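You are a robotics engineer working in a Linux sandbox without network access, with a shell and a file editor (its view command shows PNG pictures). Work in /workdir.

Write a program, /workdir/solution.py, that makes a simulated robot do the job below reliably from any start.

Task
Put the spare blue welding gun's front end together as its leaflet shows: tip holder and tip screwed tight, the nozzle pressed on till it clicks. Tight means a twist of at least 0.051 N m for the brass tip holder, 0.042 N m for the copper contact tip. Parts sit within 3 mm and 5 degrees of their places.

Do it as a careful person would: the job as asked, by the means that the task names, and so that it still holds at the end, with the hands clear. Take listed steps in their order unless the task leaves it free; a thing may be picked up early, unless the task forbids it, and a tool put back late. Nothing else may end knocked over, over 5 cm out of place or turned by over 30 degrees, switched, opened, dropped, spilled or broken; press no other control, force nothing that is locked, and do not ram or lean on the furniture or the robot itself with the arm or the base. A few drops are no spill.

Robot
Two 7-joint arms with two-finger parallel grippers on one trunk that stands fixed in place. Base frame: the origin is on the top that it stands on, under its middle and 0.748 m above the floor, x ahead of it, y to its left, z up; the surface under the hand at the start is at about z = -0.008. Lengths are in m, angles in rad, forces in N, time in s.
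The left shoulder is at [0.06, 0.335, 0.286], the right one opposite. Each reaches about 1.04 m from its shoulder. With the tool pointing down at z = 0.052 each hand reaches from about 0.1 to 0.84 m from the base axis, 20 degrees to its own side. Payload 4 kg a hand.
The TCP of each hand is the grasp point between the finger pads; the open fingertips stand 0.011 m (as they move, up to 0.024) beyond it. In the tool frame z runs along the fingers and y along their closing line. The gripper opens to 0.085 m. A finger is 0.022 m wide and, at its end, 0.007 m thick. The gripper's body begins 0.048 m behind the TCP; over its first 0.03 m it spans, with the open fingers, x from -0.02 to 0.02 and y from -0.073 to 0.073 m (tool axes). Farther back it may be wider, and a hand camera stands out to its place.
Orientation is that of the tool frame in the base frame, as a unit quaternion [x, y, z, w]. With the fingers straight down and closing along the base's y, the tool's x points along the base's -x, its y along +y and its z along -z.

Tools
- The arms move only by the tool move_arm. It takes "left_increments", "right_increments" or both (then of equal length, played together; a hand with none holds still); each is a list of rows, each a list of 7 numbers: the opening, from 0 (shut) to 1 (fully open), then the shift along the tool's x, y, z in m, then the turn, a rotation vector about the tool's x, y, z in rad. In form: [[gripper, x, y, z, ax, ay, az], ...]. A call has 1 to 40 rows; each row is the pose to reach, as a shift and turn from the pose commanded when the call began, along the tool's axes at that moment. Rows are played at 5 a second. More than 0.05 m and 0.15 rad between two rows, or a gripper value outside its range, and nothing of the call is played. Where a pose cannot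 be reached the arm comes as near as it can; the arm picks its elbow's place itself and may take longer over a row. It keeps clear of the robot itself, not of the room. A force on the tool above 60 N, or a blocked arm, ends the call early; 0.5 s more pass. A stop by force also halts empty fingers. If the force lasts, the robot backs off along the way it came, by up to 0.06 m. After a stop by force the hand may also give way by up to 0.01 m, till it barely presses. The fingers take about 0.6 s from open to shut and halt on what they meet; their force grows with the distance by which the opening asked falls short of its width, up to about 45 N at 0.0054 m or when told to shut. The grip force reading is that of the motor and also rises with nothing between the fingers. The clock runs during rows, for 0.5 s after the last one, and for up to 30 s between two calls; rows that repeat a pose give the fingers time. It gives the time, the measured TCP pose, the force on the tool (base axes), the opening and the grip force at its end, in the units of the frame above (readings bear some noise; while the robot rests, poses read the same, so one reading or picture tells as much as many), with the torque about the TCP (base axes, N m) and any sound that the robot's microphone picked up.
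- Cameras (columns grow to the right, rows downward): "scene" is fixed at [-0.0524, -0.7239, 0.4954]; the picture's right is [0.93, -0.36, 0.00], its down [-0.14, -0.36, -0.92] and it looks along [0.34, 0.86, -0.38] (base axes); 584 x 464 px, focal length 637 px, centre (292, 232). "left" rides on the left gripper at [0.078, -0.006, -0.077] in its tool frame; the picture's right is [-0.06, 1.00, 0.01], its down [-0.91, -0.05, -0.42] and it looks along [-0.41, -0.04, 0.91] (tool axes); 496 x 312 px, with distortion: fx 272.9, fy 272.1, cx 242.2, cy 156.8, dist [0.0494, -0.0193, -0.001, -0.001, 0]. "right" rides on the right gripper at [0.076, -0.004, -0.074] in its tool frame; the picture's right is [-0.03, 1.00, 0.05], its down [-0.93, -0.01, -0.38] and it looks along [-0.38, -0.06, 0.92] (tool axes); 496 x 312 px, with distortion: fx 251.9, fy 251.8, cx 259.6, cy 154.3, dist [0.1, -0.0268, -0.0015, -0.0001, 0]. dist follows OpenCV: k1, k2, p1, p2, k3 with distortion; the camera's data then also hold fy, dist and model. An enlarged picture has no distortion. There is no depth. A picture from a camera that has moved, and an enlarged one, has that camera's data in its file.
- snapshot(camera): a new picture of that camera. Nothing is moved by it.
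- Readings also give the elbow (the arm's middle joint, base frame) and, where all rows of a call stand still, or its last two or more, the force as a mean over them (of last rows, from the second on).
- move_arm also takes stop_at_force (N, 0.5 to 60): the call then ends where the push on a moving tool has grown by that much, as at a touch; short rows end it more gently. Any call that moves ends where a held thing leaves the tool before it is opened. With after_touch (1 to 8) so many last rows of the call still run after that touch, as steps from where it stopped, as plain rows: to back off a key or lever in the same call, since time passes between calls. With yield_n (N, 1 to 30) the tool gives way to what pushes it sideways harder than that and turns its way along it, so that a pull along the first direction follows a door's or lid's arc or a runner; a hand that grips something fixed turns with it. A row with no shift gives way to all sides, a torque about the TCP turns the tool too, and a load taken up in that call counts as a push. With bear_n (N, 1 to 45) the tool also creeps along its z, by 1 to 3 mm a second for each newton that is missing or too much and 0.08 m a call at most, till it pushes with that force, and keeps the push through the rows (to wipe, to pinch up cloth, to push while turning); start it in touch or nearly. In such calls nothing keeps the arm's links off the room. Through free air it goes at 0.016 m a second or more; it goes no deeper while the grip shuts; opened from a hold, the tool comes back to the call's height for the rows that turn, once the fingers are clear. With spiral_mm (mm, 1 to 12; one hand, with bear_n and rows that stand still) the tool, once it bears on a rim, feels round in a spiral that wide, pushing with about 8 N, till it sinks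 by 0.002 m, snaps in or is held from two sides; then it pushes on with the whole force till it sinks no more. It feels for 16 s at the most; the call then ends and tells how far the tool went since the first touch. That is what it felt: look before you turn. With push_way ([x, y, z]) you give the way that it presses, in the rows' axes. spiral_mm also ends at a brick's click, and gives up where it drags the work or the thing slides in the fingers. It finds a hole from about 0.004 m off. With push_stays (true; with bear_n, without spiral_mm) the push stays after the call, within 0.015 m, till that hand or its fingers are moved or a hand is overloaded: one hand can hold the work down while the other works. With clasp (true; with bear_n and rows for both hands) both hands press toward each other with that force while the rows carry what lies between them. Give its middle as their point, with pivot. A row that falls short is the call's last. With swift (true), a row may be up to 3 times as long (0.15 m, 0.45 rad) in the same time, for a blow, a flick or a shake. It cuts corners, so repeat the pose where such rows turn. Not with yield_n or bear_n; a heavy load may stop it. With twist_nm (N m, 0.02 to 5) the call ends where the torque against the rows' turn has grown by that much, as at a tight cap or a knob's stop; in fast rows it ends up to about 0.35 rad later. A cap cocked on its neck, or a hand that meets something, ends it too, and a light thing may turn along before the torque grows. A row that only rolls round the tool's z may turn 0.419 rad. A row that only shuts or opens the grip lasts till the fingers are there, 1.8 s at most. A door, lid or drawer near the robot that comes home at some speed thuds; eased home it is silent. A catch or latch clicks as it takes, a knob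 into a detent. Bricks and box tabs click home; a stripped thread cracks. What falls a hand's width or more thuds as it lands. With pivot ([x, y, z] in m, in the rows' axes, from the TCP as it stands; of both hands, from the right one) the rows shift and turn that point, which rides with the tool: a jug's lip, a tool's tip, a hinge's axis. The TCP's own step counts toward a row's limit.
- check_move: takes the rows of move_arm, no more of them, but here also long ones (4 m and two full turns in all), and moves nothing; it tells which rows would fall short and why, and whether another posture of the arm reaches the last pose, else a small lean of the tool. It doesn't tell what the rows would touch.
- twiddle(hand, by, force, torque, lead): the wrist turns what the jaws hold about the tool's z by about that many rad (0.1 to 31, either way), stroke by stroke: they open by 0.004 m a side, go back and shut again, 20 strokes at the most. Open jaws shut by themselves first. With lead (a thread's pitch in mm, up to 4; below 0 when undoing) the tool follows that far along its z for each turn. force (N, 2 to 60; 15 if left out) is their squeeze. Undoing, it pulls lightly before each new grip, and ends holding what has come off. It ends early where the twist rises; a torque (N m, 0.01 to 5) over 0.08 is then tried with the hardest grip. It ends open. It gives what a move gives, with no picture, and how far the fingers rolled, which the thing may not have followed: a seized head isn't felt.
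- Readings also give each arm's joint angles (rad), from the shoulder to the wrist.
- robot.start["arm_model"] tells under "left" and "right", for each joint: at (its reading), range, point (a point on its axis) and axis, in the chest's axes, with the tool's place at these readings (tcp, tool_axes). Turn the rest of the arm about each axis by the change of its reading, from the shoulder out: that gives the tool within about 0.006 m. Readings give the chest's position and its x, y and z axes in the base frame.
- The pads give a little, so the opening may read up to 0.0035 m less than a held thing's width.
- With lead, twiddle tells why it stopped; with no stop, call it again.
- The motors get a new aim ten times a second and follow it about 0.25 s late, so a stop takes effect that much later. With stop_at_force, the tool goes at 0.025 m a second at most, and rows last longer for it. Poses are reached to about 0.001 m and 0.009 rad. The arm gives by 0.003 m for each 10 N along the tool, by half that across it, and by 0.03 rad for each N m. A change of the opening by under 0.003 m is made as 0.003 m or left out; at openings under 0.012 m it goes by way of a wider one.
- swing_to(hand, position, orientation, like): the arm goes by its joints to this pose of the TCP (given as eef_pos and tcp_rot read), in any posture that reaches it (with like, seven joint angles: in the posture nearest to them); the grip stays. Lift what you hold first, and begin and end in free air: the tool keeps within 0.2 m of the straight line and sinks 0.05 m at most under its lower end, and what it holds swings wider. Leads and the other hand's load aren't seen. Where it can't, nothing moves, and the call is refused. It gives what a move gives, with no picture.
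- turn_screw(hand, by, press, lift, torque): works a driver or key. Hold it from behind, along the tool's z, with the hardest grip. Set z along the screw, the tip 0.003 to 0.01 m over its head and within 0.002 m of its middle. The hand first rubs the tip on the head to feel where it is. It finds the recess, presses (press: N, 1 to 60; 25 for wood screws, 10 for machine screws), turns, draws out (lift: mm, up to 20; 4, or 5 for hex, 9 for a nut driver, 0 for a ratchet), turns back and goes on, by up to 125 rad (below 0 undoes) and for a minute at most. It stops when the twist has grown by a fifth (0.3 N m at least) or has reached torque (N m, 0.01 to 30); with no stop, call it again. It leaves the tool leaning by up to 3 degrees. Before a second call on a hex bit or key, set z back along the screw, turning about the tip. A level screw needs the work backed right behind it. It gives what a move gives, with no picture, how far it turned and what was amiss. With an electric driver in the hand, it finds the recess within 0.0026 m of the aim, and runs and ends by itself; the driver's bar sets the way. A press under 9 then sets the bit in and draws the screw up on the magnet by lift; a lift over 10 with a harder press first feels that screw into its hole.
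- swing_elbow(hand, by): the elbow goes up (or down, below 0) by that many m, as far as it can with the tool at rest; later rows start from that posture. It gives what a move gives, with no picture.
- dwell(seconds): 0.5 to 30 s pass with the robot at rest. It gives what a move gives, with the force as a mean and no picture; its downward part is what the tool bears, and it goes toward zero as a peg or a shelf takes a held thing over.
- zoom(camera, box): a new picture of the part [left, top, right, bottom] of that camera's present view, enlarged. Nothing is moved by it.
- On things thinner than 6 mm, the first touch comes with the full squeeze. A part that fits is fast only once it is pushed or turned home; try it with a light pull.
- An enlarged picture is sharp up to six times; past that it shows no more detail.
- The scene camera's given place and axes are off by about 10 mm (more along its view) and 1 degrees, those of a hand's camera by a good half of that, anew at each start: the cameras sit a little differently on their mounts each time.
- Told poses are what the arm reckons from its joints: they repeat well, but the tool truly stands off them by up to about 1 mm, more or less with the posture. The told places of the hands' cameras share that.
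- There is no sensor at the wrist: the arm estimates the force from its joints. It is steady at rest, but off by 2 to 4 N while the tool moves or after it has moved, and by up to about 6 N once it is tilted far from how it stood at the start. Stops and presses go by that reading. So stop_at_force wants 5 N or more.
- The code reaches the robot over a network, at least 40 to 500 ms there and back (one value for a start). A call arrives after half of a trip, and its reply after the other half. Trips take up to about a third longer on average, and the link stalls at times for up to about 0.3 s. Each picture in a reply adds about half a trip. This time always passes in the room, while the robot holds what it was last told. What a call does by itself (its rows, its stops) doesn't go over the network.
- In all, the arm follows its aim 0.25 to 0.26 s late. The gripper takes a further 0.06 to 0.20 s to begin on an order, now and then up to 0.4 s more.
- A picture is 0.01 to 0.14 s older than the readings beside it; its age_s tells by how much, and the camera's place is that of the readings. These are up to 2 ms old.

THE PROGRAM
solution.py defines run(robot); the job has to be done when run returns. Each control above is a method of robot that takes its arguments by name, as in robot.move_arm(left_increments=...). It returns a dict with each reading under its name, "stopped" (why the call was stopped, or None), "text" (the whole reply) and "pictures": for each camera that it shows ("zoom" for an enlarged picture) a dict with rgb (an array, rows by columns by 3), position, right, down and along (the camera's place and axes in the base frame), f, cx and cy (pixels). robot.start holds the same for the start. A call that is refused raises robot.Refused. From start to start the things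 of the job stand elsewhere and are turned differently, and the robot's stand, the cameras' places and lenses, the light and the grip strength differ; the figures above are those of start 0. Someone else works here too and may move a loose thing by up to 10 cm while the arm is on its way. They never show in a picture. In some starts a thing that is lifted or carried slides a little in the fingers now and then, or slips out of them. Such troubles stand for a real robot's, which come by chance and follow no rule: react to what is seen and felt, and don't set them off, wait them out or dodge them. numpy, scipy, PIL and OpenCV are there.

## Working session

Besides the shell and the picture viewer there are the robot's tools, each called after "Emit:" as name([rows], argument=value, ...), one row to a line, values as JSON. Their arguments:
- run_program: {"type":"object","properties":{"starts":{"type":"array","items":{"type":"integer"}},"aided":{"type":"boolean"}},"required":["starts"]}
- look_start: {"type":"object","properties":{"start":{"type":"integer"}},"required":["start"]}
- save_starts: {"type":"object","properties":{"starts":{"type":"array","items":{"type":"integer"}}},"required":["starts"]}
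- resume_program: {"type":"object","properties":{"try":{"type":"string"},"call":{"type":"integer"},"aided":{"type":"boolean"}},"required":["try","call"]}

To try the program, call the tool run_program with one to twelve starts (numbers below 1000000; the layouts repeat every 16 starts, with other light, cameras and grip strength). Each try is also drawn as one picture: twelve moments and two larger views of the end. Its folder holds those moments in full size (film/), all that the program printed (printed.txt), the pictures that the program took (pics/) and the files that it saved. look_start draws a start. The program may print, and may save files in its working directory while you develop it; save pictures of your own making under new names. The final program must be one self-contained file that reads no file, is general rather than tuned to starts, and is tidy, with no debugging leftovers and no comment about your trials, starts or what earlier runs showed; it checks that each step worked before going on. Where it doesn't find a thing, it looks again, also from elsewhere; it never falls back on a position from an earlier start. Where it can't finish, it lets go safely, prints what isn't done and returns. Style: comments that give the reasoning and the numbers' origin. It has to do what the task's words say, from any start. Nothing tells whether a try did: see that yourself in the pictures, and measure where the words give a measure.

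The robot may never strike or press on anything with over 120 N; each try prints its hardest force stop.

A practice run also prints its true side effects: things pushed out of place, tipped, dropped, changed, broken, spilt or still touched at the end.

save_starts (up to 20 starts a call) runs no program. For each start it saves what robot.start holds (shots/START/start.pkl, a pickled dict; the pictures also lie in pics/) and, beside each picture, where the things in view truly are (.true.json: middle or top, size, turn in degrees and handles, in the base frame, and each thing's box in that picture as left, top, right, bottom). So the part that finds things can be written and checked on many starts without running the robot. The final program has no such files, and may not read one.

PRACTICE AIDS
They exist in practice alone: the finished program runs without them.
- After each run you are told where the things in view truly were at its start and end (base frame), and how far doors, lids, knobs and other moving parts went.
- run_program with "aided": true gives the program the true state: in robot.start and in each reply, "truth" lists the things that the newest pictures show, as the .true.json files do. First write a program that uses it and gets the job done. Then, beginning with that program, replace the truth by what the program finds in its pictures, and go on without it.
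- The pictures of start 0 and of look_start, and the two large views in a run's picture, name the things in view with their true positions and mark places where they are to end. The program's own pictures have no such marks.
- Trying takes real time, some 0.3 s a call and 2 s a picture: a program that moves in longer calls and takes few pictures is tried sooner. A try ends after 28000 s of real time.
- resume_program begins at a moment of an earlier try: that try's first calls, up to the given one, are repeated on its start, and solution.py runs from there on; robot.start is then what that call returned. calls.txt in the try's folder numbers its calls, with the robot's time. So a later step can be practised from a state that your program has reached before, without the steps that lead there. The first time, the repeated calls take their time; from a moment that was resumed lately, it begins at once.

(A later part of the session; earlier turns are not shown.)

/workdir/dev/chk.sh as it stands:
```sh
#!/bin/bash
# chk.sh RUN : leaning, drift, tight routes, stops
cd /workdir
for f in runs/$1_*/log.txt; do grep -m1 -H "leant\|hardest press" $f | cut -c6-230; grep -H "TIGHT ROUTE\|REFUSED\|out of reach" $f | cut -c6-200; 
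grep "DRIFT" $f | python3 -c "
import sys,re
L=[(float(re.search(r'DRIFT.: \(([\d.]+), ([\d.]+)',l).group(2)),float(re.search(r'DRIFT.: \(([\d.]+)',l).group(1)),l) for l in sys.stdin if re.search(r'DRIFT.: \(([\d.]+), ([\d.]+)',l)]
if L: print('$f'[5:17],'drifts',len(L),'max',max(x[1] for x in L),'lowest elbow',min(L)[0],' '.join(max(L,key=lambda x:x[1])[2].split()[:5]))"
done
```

```bash
cd /workdir && dev/chk.sh 044 | grep -v "ROUTE -0\.[0-4]"; grep ROUNDAB runs/044*/log.txt | cut -c6-; sed -n '/DROPPED nozzle/,$p' runs/044_start180/log.txt | grep "# \(grasp\|TROU\|confirm\|measure\|hold\|lowered\|on neck\)\|lower<set" | cut -c1-190 | head -50
```

```text
044_start176/log.txt:  # TIGHT ROUTE -0.908 0.42
044_start176 drifts 5 max 0.3 lowest elbow 0.5529 508 1038.3 twidd l screw<drive_home
044_start177 drifts 8 max 0.18 lowest elbow 0.577 1 3.4 swing l travel<find_gun
044_start179 drifts 12 max 0.15 lowest elbow 0.4361 363 695.7 twidd l screw<drive_home
044_start180/log.txt:  # TIGHT ROUTE -14.4 0.1985
044_start180/log.txt:  # TIGHT ROUTE -0.8462 0.1592
044_start180/log.txt:  # TIGHT ROUTE -14.045 0.1974
044_start180/log.txt:  # TIGHT ROUTE -2.5748 0.1566
044_start180/log.txt:  # TIGHT ROUTE -13.9822 0.1971
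044_start180/log.txt:  # TIGHT ROUTE -2.2595 0.1278
044_start180/log.txt:  # TIGHT ROUTE -13.8801 0.1975
044_start180/log.txt:  # TIGHT ROUTE -2.1782 0.1281
044_start180/log.txt:  # TIGHT ROUTE -13.7602 0.197
044_start180/log.txt:  # TIGHT ROUTE -2.2675 0.1274
044_start180/log.txt:  # TIGHT ROUTE -13.7152 0.1982
044_start180/log.txt:  # TIGHT ROUTE -1.7097 0.128
044_start180/log.txt:  # TIGHT ROUTE -13.4659 0.1979
044_start180/log.txt:  # TIGHT ROUTE -1.5742 0.1293
044_start180/log.txt:  # TIGHT ROUTE -13.3854 0.1974
044_start180/log.txt:  # TIGHT ROUTE -1.7132 0.1274
044_start180/log.txt:  # TIGHT ROUTE -13.2933 0.1976
044_start180/log.txt:  # TIGHT ROUTE -1.6111 0.129
044_start180/log.txt:  # TIGHT ROUTE -13.0649 0.1976
044_start180/log.txt:  # TIGHT ROUTE -1.3758 0.1292
044_start180/log.txt:  # TIGHT ROUTE -12.7373 0.1978
044_start180/log.txt:  # TIGHT ROUTE -2.1879 0.3292
044_start180 drifts 2 max 0.12 lowest elbow 0.6542 428 894.4 twidd r screw<drive_home
044_start183 drifts 8 max 0.3 lowest elbow 0.5709 409 825.2 twidd l screw<drive_home
044_start184 drifts 3 max 0.18 lowest elbow 0.6661 1 3.4 swing l travel<find_gun
044_start187 drifts 11 max 0.3 lowest elbow 0.5499 444 895.0 twidd l screw<drive_home
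044_start189 drifts 1 max 0.07 lowest elbow 0.645 271 512.6 twidd r screw<drive_home
044_start180/log.txt:  # ROUNDABOUT -14.4 -7.2679 -7.3757
044_start180/log.txt:  # ROUNDABOUT -14.045 -7.0225 -7.0225
044_start180/log.txt:  # ROUNDABOUT -2.5748 -2.5748 -0.4864
044_start180/log.txt:  # ROUNDABOUT -13.9822 -6.9911 -6.9911
044_start180/log.txt:  # ROUNDABOUT -2.2595 -2.5748 -0.4101
044_start180/log.txt:  # ROUNDABOUT -13.8801 -6.94 -6.94
044_start180/log.txt:  # ROUNDABOUT -2.1782 -2.5748 -0.3672
044_start180/log.txt:  # ROUNDABOUT -13.7602 -6.8801 -6.8801
044_start180/log.txt:  # ROUNDABOUT -2.2675 -2.5748 -0.4695
044_start180/log.txt:  # ROUNDABOUT -13.7152 -6.8576 -6.9027
044_start180/log.txt:  # ROUNDABOUT -1.7097 -1.8799 -0.0042
044_start180/log.txt:  # ROUNDABOUT -13.4659 -6.733 -6.7334
044_start180/log.txt:  # ROUNDABOUT -1.5742 -2.3475 0
044_start180/log.txt:  # ROUNDABOUT -13.3854 -6.6927 -6.7396
044_start180/log.txt:  # ROUNDABOUT -1.7132 -1.9367 -0.0196
044_start180/log.txt:  # ROUNDABOUT -13.2933 -6.6467 -6.6467
044_start180/log.txt:  # ROUNDABOUT -1.6111 -2.3523 0
044_start180/log.txt:  # ROUNDABOUT -13.0649 -6.5324 -6.543
044_start180/log.txt:  # ROUNDABOUT -12.7373 -6.3687 -6.377
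044_start180/log.txt:  # ROUNDABOUT -2.1879 -2.1879 0
  # TROUBLE nozzle it slipped out of the fingers
  # on neck nozzle 0.1078 -0.435 excess -5.2863 [0.042  0.0629 0.9971] gap [170.5  59.8 150.1] tilt 90
  # confirm nozzle -0.0857 0.2448 1.0 1.0 [0.345  0.0146 0.0096] [ 0.4444 -0.8958  0.    ] gap [283.   14.6  -0.4] tilt 90
  # confirm nozzle -0.1639 0.1739 1.0 1.0 [ 0.2263 -0.0416  0.0033] [ 0.4758 -0.8796  0.    ] gap [164.3 -41.6  -6.7] tilt 90
  # confirm nozzle -0.063 0.1867 1.0 1.0 [ 0.2501 -0.0295  0.0103] [-0.4327  0.9015  0.    ] gap [188.1 -29.5   0.3] tilt 90
  # confirm nozzle -0.0463 0.1723 1.0 1.0 [ 0.3684 -0.0475  0.0063] [-0.5549  0.8319  0.    ] gap [306.4 -47.5  -3.7] tilt 90
  # confirm nozzle -0.0865 0.2301 1.0 1.0 [0.3453 0.0137 0.0096] [ 0.45  -0.893  0.   ] gap [283.3  13.7  -0.4] tilt 90
  # confirm nozzle -0.0789 0.2228 0.815 1.0 [0.2551 0.0756 0.0052] [0.0687 0.9976 0.    ] gap [193.1  75.6  -4.8] tilt 90
  # confirm nozzle -0.1976 0.1608 1.0 1.0 [ 0.2283 -0.0417  0.0082] [ 0.4609 -0.8874  0.    ] gap [166.3 -41.7  -1.8] tilt 90
  # confirm nozzle -0.0746 0.1828 1.0 1.0 [ 0.252  -0.0309  0.0136] [-0.4312  0.9023  0.    ] gap [190.  -30.9   3.6] tilt 90
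  # confirm nozzle -0.4386 0.4472 1.0 1.0 [ 0.0608 -0.002   0.0117] [-0.3516  0.9361  0.    ] gap [-1.2 -2.   1.7] tilt 90
  # grasp nozzle left cost 4.8548 room 0.9168 w 0.0245 0.0522 az -0.9497 lean -0.6632 mid [-27.1007  -5.1347  40.798 ] False
  # measure nozzle 0.4185 [ 1.8  2.2 -0.9] [-0.3614  0.9324  0.    ] gap [0.6 0.2 0.8] tilt 90
  # grasp nozzle left cost 4.6918 room 0.9782 w 0.0245 0.0522 az -0.943 lean -0.6632 mid [-27.0792  -5.1347  40.8255] False
532 1137.0 move_ l lower<set_down {'stop_at_force': 10.0} [88.8, -41.0, 27.5] F [-1.3, -3.8, 2.6] w 24.4 stopped in row 9 (left hand): the force on the tool changed by as much as w 
  # grasp nozzle left cost 3.98 room 0.7682 w 0.0245 0.0325 az -0.943 lean -0.6632 mid [-25.6268   0.      39.2227] False
  # measure nozzle 0.3161 [4.8 5.2 0. ] [-0.4993  0.8664  0.    ] gap [0.3 0.6 0.8] tilt 90
  # grasp nozzle left cost 4.0839 room 0.657 w 0.0245 0.0325 az -1.0704 lean -0.6632 mid [-27.6054   0.      40.25  ] False
552 1179.0 move_ l lower<set_down {'stop_at_force': 10.0} [85.3, -38.2, 25.8] F [-2.9, -1.6, 3.2] w 23.6  
  # grasp nozzle left cost 4.2707 room 0.8309 w 0.0245 0.0325 az -1.0704 lean -0.6632 mid [-29.6278   0.      42.2215] False
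  # measure nozzle 0.4141 [ 0.6 -0.6  0. ] [-0.4798  0.8774  0.    ] gap [-0.2  0.7  0.7] tilt 90
  # grasp nozzle left cost 4.0399 room 0.6852 w 0.0245 0.0325 az -1.0706 lean -0.6632 mid [-27.593    0.      40.2658] False
572 1221.9 move_ l lower<set_down {'stop_at_force': 10.0} [86.1, -38.3, 25.5] F [-1.9, -2.8, 4.5] w 23.6  
  # grasp nozzle left cost 4.189 room 0.6845 w 0.0245 0.0325 az -1.0706 lean -0.6632 mid [-27.6036  -0.      40.2523] False
  # measure nozzle 0.4196 [-0.  0.  0.] [-0.4796  0.8775  0.    ] gap [-0.4  0.9  0.6] tilt 90
  # grasp nozzle left cost 3.9845 room 0.7207 w 0.0245 0.0325 az -1.0704 lean -0.6632 mid [-27.6068   0.      40.2482] False
592 1263.7 move_ l lower<set_down {'stop_at_force': 10.0} [86.7, -38.7, 25.7] F [-3.4, -4.0, 3.5] w 23.6  
  # grasp nozzle left cost 4.1624 room 0.7081 w 0.0245 0.0325 az -1.0704 lean -0.6632 mid [-27.5588   0.      40.3092] False
  # measure nozzle 0.4294 [ 0.2  0.2 -0.6] [-0.4798  0.8774  0.    ] gap [-0.9  2.   0.2] tilt 90
  # grasp nozzle left cost 3.9678 room 0.7349 w 0.0245 0.0325 az -1.0693 lean -0.6632 mid [-27.5928   0.      40.266 ] False
612 1307.1 move_ l lower<set_down {'stop_at_force': 10.0} [86.5, -38.6, 25.7] F [-2.9, -2.3, 2.9] w 23.6  
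  # grasp nozzle left cost 4.1714 room 0.6984 w 0.0245 0.0325 az -1.0693 lean -0.6632 mid [-27.5835  -0.      40.2779] False
  # measure nozzle 0.4047 [ 1.2 -1.8  0.6] [-0.4808  0.8769  0.    ] gap [0.3 0.3 0.7] tilt 90
  # grasp nozzle left cost 3.8802 room 0.9725 w 0.0245 0.0325 az -1.0702 lean -0.6632 mid [-27.6635   0.      41.1757] False
632 1348.6 move_ l lower<set_down {'stop_at_force': 10.0} [88.3, -39.9, 26.1] F [-2.1, -3.6, 2.3] w 23.6  
  # grasp nozzle left cost 4.0275 room 0.9727 w 0.0245 0.0325 az -1.0702 lean -0.6632 mid [-27.6343   0.      41.2131] False
  # measure nozzle 0.4325 [ 1.  -0.6  0. ] [-0.4799  0.8773  0.    ] gap [0.2 0.7 0.9] tilt 90
  # grasp nozzle left cost 3.8232 room 0.7772 w 0.0245 0.0325 az -1.069 lean -0.6632 mid [-25.5937   0.      39.2649] False
652 1390.3 move_ l lower<set_down {'stop_at_force': 10.0} [88.2, -38.6, 25.9] F [-1.0, -4.3, 2.7] w 23.6  
  # grasp nozzle left cost 4.005 room 0.7513 w 0.0245 0.0325 az -1.069 lean -0.6632 mid [-25.5879  -0.      39.2722] False
  # measure nozzle 0.4099 [ 0.2  0.2 -0.6] [-0.481   0.8767  0.    ] gap [-0.7  1.1  0.2] tilt 90
  # grasp nozzle left cost 3.88 room 0.9664 w 0.0245 0.0325 az -1.0693 lean -0.6632 mid [-27.6522   0.      41.1902] False
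672 1431.5 move_ l lower<set_down {'stop_at_force': 10.0} [88.2, -39.4, 25.5] F [-3.2, -2.4, 3.3] w 23.6  
  # grasp nozzle left cost 4.0214 room 0.8151 w 0.0245 0.0325 az -1.0693 lean -0.6632 mid [-27.6663   0.      40.172 ] False
  # measure nozzle 0.4284 [ 0.6 -0.8  0. ] [-0.4808  0.8769  0.    ] gap [-0.6  1.1  0.3] tilt 90
  # grasp nozzle left cost 3.8156 room 0.784 w 0.0245 0.0325 az -1.073 lean -0.6632 mid [-25.5935  -0.      39.2651] False
692 1472.8 move_ l lower<set_down {'stop_at_force': 10.0} [88.1, -38.2, 25.9] F [-3.4, -2.0, 5.1] w 23.6  
  # grasp nozzle left cost 3.9626 room 0.7839 w 0.0245 0.0325 az -1.073 lean -0.6632 mid [-25.6078   0.      39.2469] False
  # measure nozzle 0.4367 [ 0.6 -0.2  0. ] [-0.4775  0.8786  0.    ] gap [-0.8  0.7  0.6] tilt 90
  # grasp nozzle left cost 3.7526 room 0.8506 w 0.0245 0.0325 az -1.0757 lean -0.6632 mid [-25.6031  -0.      39.2529] False
```

```bash
cd /workdir && sed -n '/DROPPED spring/,$p' runs/044_start184/log.txt | grep "# \(grasp\|TROU\|confirm spring.*gap \[ *-\?[0-9]\.\|measure\|hold\|lowered\|on neck\|plan\|DROP\)\|lower<set\|pick_up<fit {" | cut -c1-190 | head -60
```

```text
(no output)
```

```bash
cd /workdir && sed -n '/grasp spring/,$p' runs/044_start184/log.txt | grep "# \(grasp\|TROU\|confirm spring.*gap \[ *-\?[0-9]\.\|measure\|hold\|lowered\|on neck\|DROP\)\|lower<\|pick_up<fit\|travel<put" | cut -c1-200 | head -70; ls runs/044_start180/g*
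```

```text
  # grasp spring right cost 0.6571 room 0.9669 w 0.0169 0.0249 az 0.7854 lean 0.1396 mid [-0. -0. 20.] True
  # measure spring 0.4742 [-1.4 -1.  -1.5] [0. 0. 1.] gap [0.3 0.  0.1] tilt 0
  # grasp spring right cost 0.7901 room 0.9652 w 0.0169 0.0249 az 0.8595 lean 0.1396 mid [-2.  0. 21.] True
346 755.7 move_ r pick_up<fit  [238.9, 49.9, 75.1] F [-1.1, -1.6, 1.0] w 25.2  
347 759.0 move_ r pick_up<fit {'stop_at_force': 10.0} [244.0, 55.2, 24.8] F [-0.3, -2.0, 2.0] w 25.2  
348 761.3 move_ r pick_up<fit  [244.0, 55.2, 25.0] F [-0.3, -2.0, 2.1] w 17.6  
349 763.2 move_ r pick_up<fit  [243.5, 55.5, 46.9] F [-0.2, -0.7, 1.1] w 17.6  
350 765.7 swing r travel<put_on_neck  [300.5, 161.9, 115.2] F [0.8, -1.2, 1.3] w 17.6  
351 768.0 swing r travel<put_on_neck  [328.9, 234.5, 215.5] F [-2.1, -1.0, 0.4] w 17.6  
352 769.4 move_ r travel<put_on_neck  [328.7, 234.4, 215.7] F [-2.0, -1.1, 0.3] w 17.6  
  # TROUBLE spring it slipped out of the fingers
  # on neck spring 0.2034 -0.0743 excess -5.3606 [0.0499 0.0998 0.9938] gap [102.3  96.  129.8] tilt 90
  # confirm spring 0.4556 0.4003 0.9127 0.4824 [0.2384 0.1589 0.0049] [-0.9011 -0.4337  0.    ] gap [ 1.4  0.9 -0.1] tilt 90
  # grasp spring right cost 0.9295 room 0.9088 w 0.0169 0.0249 az 0.4486 lean 0.1396 mid [-0. -0. 20.] True
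  # measure spring 0.2824 [-0.2 -0.6  0.3] [-0.9216 -0.3881  0.    ] gap [1.2 0.3 0.2] tilt 90
  # grasp spring right cost 0.8927 room 0.9468 w 0.0169 0.0249 az 0.3934 lean 0.1396 mid [ 0.  0. 19.] True
397 858.4 move_ r pick_up<fit  [229.2, 154.9, 74.3] F [0.2, -2.7, 1.4] w 24.8  
398 861.9 move_ r pick_up<fit {'stop_at_force': 10.0} [235.2, 157.4, 23.6] F [-0.6, -2.5, 0.6] w 24.8  
399 864.2 move_ r pick_up<fit  [235.8, 156.8, 23.9] F [-1.0, -2.8, 0.5] w 17.6  
400 866.1 move_ r pick_up<fit  [235.7, 157.5, 46.1] F [0.1, -2.1, 0.4] w 17.6  
401 868.6 move_ r travel<put_on_neck  [235.6, 157.1, 166.6] F [0.7, -1.9, 0.6] w 12.8 stopped in row 5 (right hand): the held thing left the tool; the commanded  {'heard': 'thud'}
  # TROUBLE spring it slipped out of the fingers
  # on neck spring 0.1858 -0.0754 excess -5.4 [0. 0. 1.] gap [184.1 212.8 129.8] tilt 90
  # confirm spring 0.4179 0.235 0.7157 1.0 [0.1569 0.0413 0.001 ] [-0.3068  0.9518  0.    ] gap [ 2.9  1.3 -4. ] tilt 90
  # confirm spring 0.338 0.2808 0.6897 1.0 [0.1578 0.0417 0.0036] [ 0.2829 -0.9592  0.    ] gap [ 3.8  1.7 -1.4] tilt 90
  # confirm spring 0.0907 0.4662 1.0 1.0 [ 0.1527 -0.094   0.015 ] [-0.7095  0.64    0.2952] gap [  -1.3 -134.    10. ] tilt 90
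  # confirm spring -0.2784 0.2884 0.9916 1.0 [0.1539 0.04   0.0081] [ 0.9444  0.2173 -0.2469] gap [-0.1 -0.   3.1] tilt 90
  # TROUBLE spring it is nowhere to be seen
  # on neck spring 0.1779 -0.0681 excess -5.4 [0. 0. 1.] gap [184.9 212.4 129.8] tilt 90
  # confirm spring 0.434 0.2394 0.6888 1.0 [0.1574 0.0412 0.0018] [ 0.2829 -0.9592  0.    ] gap [ 3.4  1.2 -3.2] tilt 90
  # confirm spring 0.3801 0.2377 0.6563 1.0 [0.1595 0.0413 0.0072] [-0.3034  0.9413 -0.1481] gap [5.5 1.3 2.2] tilt 90
  # TROUBLE spring there is no room for the fingers round it
  # confirm spring 0.0484 0.4943 1.0 1.0 [ 0.1534 -0.0961  0.0207] [-0.7461  0.6356  0.1985] gap [  -0.6 -136.1   15.7] tilt 90
  # confirm spring -0.4198 0.2322 0.9864 1.0 [0.1534 0.0407 0.0072] [ 0.946   0.21   -0.2471] gap [-0.6  0.7  2.2] tilt 90
  # confirm spring -0.1602 0.3054 0.9381 1.0 [0.1538 0.0432 0.0092] [-0.9395 -0.1741  0.2952] gap [-0.2  3.2  4.2] tilt 90
  # grasp spring right cost 2.1623 room 0.7432 w 0.0169 0.0249 az -0.2618 lean 0.0 mid [ 0.  0. 25.] True
  # measure spring 0.2061 [-0.8 -1.2 -0.3] [0.0511 0.0488 0.9975] gap [ 227.5 -433.2   -8.3] tilt 90
  # grasp spring right cost 2.7701 room 0.4578 w 0.0169 0.0257 az -0.3681 lean 0.0 mid [ 0.  0. 25.] True
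784 1662.5 move_ r pick_up<fit  [381.4, -393.4, 71.6] F [0.7, -2.4, 1.0] w 25.6  
785 1665.6 move_ r pick_up<fit {'stop_at_force': 10.0} [381.7, -393.6, 26.7] F [-1.1, -2.6, 1.6] w 25.6 stopped in row 11 (right hand): the force on the tool changed by as much as 
786 1667.1 move_ r pick_up<fit  [380.6, -393.7, 71.0] F [0.8, -1.7, 0.0] w 25.6  
  # TROUBLE spring something is in the way of the fingers
  # grasp spring right cost 1.3023 room 0.8267 w 0.0169 0.0259 az -0.58 lean -0.1396 mid [ 2.  0. 22.] True
  # measure spring 0.2128 [-1.   1.8 -4.5] [ 0.2944 -0.1472  0.9443] gap [ 172.1 -445.    -8. ] tilt 90
  # grasp spring right cost 2.8995 room 0.4427 w 0.0169 0.0249 az -0.5507 lean 0.0 mid [ 0.  0. 24.] True
810 1729.0 move_ r pick_up<fit  [326.4, -405.0, 71.2] F [1.2, -2.6, 1.6] w 26.4  
811 1732.1 move_ r pick_up<fit {'stop_at_force': 10.0} [326.8, -405.2, 26.7] F [0.7, -4.2, 1.3] w 22.4 stopped in row 11 (right hand): the force on the tool changed by as much as 
812 1733.6 move_ r pick_up<fit  [326.2, -405.0, 71.4] F [0.4, -3.0, 0.8] w 25.6  
  # TROUBLE spring something is in the way of the fingers
  # grasp spring right cost 2.4393 room 0.7816 w 0.0169 0.0249 az -0.7854 lean 0.0 mid [ 0.  0. 25.] True
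  # measure spring 0.2077 [-0.8 -2.2  1.2] [ 0.2472 -0.0499  0.9677] gap [ 172.  -448.1   -6.6] tilt 90
  # grasp spring right cost 3.4224 room 0.4423 w 0.0169 0.0264 az 2.4609 lean 0.0 mid [ 0.  0. 24.] True
  # measure spring 0.1929 [-0.8  2.8  0.9] [ 0.0099 -0.1882  0.9821] gap [ 170.6 -445.1   -7. ] tilt 90
  # TROUBLE spring it is no longer where it was seen
  # TROUBLE spring there is no room for the fingers round it
  # TROUBLE spring there is no room for the fingers round it
  # TROUBLE spring there is no room for the fingers round it
  # TROUBLE spring there is no room for the fingers round it
  # TROUBLE spring there is no room for the fingers round it
runs/044_start180/g01.pkl
runs/044_start180/g02.pkl
runs/044_start180/g03.pkl
runs/044_start180/g04.pkl
runs/044_start180/g05.pkl
runs/044_start180/g06.pkl
runs/044_start180/g07.pkl
runs/044_start180/g08.pkl
runs/044_start180/g09.pkl
runs/044_start180/g10.pkl
runs/044_start180/g11.pkl
runs/044_start180/g12.pkl
runs/044_start180/g13.pkl
runs/044_start180/g14.pkl
runs/044_start180/g15.pkl
runs/044_start180/g16.pkl
runs/044_start180/g17.pkl
runs/044_start180/g18.pkl
runs/044_start180/g19.pkl
runs/044_start180/g20.pkl
runs/044_start180/g21.pkl
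runs/044_start180/g22.pkl
runs/044_start180/g23.pkl
runs/044_start180/g24.pkl
runs/044_start180/g25.pkl
runs/044_start180/g26.pkl
runs/044_start180/g27.pkl
runs/044_start180/g28.pkl
runs/044_start180/g29.pkl
runs/044_start180/g30.pkl
runs/044_start180/g31.pkl
runs/044_start180/g32.pkl
runs/044_start180/g33.pkl
runs/044_start180/g34.pkl
runs/044_start180/g35.pkl
runs/044_start180/g36.pkl
runs/044_start180/g37.pkl
runs/044_start180/g38.pkl
runs/044_start180/g39.pkl
runs/044_start180/g40.pkl
runs/044_start180/g41.pkl
```

```bash
cd /workdir && ls && wc -l src/* && cat dev/mk.sh dev/ed.py dev/chk.sh dev/lg.sh && cat dev/dbg.py
```

```text
__pycache__
dev
pics
runs
shots
solution.py
src
start0
tmp
   391 src/p1_base.py
    82 src/p2_kit.py
   263 src/p3_hand.py
   372 src/p4_bench.py
   115 src/p5_gun.py
   245 src/p6_survey.py
   210 src/p7_grasp.py
   346 src/p8_job.py
  2024 total
#!/bin/bash
# mk.sh [script...] : build solution.py from src + dbg + scripts
cd /workdir; cat src/p*.py dev/dbg.py "$@" > solution.py; python3 -m py_compile solution.py
def sub(f,a,b,n=1):
    f='/workdir/src/'+f; import glob; f=glob.glob(f+'*')[0]; s=open(f).read()
    assert s.count(a)>=1,(f,a[:60]); assert n==0 or s.count(a)==n,(f,a[:60],s.count(a))
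    open(f,'w').write(s.replace(a,b))
def between(f,a,b,new):
    """replace from a up to (not incl.) b"""
    import glob; f=glob.glob('/workdir/src/'+f+'*')[0]; s=open(f).read()
    i=s.index(a); j=s.index(b,i+1) if b else len(s)
    open(f,'w').write(s[:i]+new+s[j:])
#!/bin/bash
# chk.sh RUN : leaning, drift, tight routes, stops
cd /workdir
for f in runs/$1_*/log.txt; do grep -m1 -H "leant\|hardest press" $f | cut -c6-230; grep -H "TIGHT ROUTE\|REFUSED\|out of reach" $f | cut -c6-200; 
grep "DRIFT" $f | python3 -c "
import sys,re
L=[(float(re.search(r'DRIFT.: \(([\d.]+), ([\d.]+)',l).group(2)),float(re.search(r'DRIFT.: \(([\d.]+)',l).group(1)),l) for l in sys.stdin if re.search(r'DRIFT.: \(([\d.]+), ([\d.]+)',l)]
if L: print('$f'[5:17],'drifts',len(L),'max',max(x[1] for x in L),'lowest elbow',min(L)[0],' '.join(max(L,key=lambda x:x[1])[2].split()[:5]))"
done
#!/bin/bash
# lg.sh RUN [from to] : condensed log
grep -v "zoom\|views_round\|look_down\|travel<\|calibrate" /workdir/runs/$1*/log.txt -h | sed "s/{'stop_at_force': 10.0}/G/; s/move_ //; s/<fit//; s/<put_on_neck//; s/<drive_home//" | cut -c1-${W:-200} | sed -n "${2:-1},${3:-999}p"

# ---- dev only
import pickle, sys, time
np.set_printoptions(suppress=True,linewidth=170,precision=4)
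TRUTH={}; NPIC=[0]; LOG=open('log.txt','w')
def note(*a):
    print('  #',*[round(float(x),4) if isinstance(x,(float,np.floating)) else x for x in a],file=LOG,flush=True)
_look=Hand.look
def _look2(self,target,reach,**k):
    v=_look(self,target,reach,**k); NPIC[0]+=1; v.n=NPIC[0]
    pickle.dump(dict(rgb=v.rgb,f=v.f,cx=v.centre[0]+.5,cy=v.centre[1]+.5,position=v.position,rotation=v.rotation,grey=v.grey,tool=self.pose,width=self.width,hand=self.name,told=self.told_mount,mount=self.mount,target=target,truth=dict(TRUTH),who=sys._getframe(1).f_code.co_name),open(f'v{v.n:03d}.pkl','wb'))
    return v
Hand.look=_look2
class Spy:
    def __init__(s,r): s.r=r; s.start=r.start; s.Refused=r.Refused; s.n=0; s.note(r.start)
    def note(s,o):
        for t in o.get('truth') or []:
            TRUTH[t['name'].split()[-1]]=dict(t,n=s.n); TRUTH[t['name']+str(np.round(t['centre'][:2],2))]=t
    def __getattr__(s,k):
        def f(**kw):
            s.n+=1
            try: o=getattr(s.r,k)(**kw)
            except s.r.Refused as e: print(s.n,k,'REFUSED',e,file=LOG,flush=True); raise
            s.note(o)
            h=kw.get('hand') or kw.get('camera') or ('left' if 'left_increments' in kw else 'right')
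            fr=sys._getframe(1); who=[]
            while fr and len(who)<2:
                if fr.f_code.co_name not in('call','move','swing','look','_look2'): who.append(fr.f_code.co_name)
                fr=fr.f_back
            who='<'.join(who)
            x={a:b for a,b in kw.items() if a not in('left_increments','right_increments','hand','camera','like','orientation','position','box','push_way')}
            extra={a:b for a,b in o.items() if not a.startswith(('left_','right_','chest','stopped')) and a not in('text','truth','pictures','time') and b is not None and 'joints allow' not in a}
            if 'time' in o and h in HANDS:
                H=HANDS[h]; q=H.posture(np.array(o[h+'_eef_pos']),Rotation.from_quat(o[h+'_tcp_rot']).as_matrix(),-1)
                d=9 if q is None else np.linalg.norm(H.forward(q)[2][3]-o[h+'_elbow'])
                if d>.06: extra['DRIFT']=(round(float(d),2),o[h+'_elbow'][2],o[h+'_joint angles'])
            if 'time' in o: print(s.n,o['time'],k[:5],h[0],who,x or '',[round(c*1e3,1) for c in o[h+'_eef_pos']],'F',o[h+'_force'],'w',round(o[h+'_width']*1e3,1),(o['stopped'] or '')[:75],str(extra or '')[:200],file=LOG,flush=True)
            else: print(s.n,k,h[0],who,'v%d'%(NPIC[0]+1) if k=='zoom' else o['text'][:150],file=LOG,flush=True)
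            return o
        return f

def truth_gap(part,pose):
    t=TRUTH.get(part.name.split()[-1])
    return '' if t is None else f"gap {((pose.at(part.solid.height/2)-t['centre'])*1e3).round(1)} tilt {t['tilt']}"
_run=run
def run(robot):
    t0=time.process_time()
    try: _run(Spy(robot))
    finally: print('cpu',round(time.process_time()-t0),'pics',NPIC[0])
_pg=plan_grasp; NPG=[0]
def plan_grasp(arms,part,pose,hands,settled=None):
    B=arms.bench; NPG[0]+=1; sl=lambda s: s and (s.top,s.azimuth,s.half); parts=list(B.setbacks)
    pickle.dump(dict(neck=B.neck.foot,scale=B.scale,back=B.backward,places={parts.index(p):(q.foot,q.axis) for p,q in B.places.items()},board=sl(B.board),plate=sl(B.plate),clutter=B.clutter,seen=B.seen,
        stack=(B.stack.outer,B.stack.bore),part=parts.index(part),pose=(pose.foot,pose.axis),hands=[h.name for h in hands],mounts={h.name:h.mount for h in hands},settled=settled),open(f'g{NPG[0]:02d}.pkl','wb'))
    t=time.process_time(); g=_pg(arms,part,pose,hands,settled); note('plan',NPG[0],g is not None,time.process_time()-t); return g
def hold_gap(hand):
    part,held=hand.load; t=TRUTH.get(part.name.split()[-1])
    return '' if t is None else f"toolgap {((held.at(part.solid.height/2)-(t['centre']-hand.pose[0])@hand.pose[1])*1e3).round(1)} tilt {t['tilt']}"

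HANDS={}; _hi=Hand.__init__
def _hi2(self,link,name): _hi(self,link,name); HANDS[name]=self
Hand.__init__=_hi2
```

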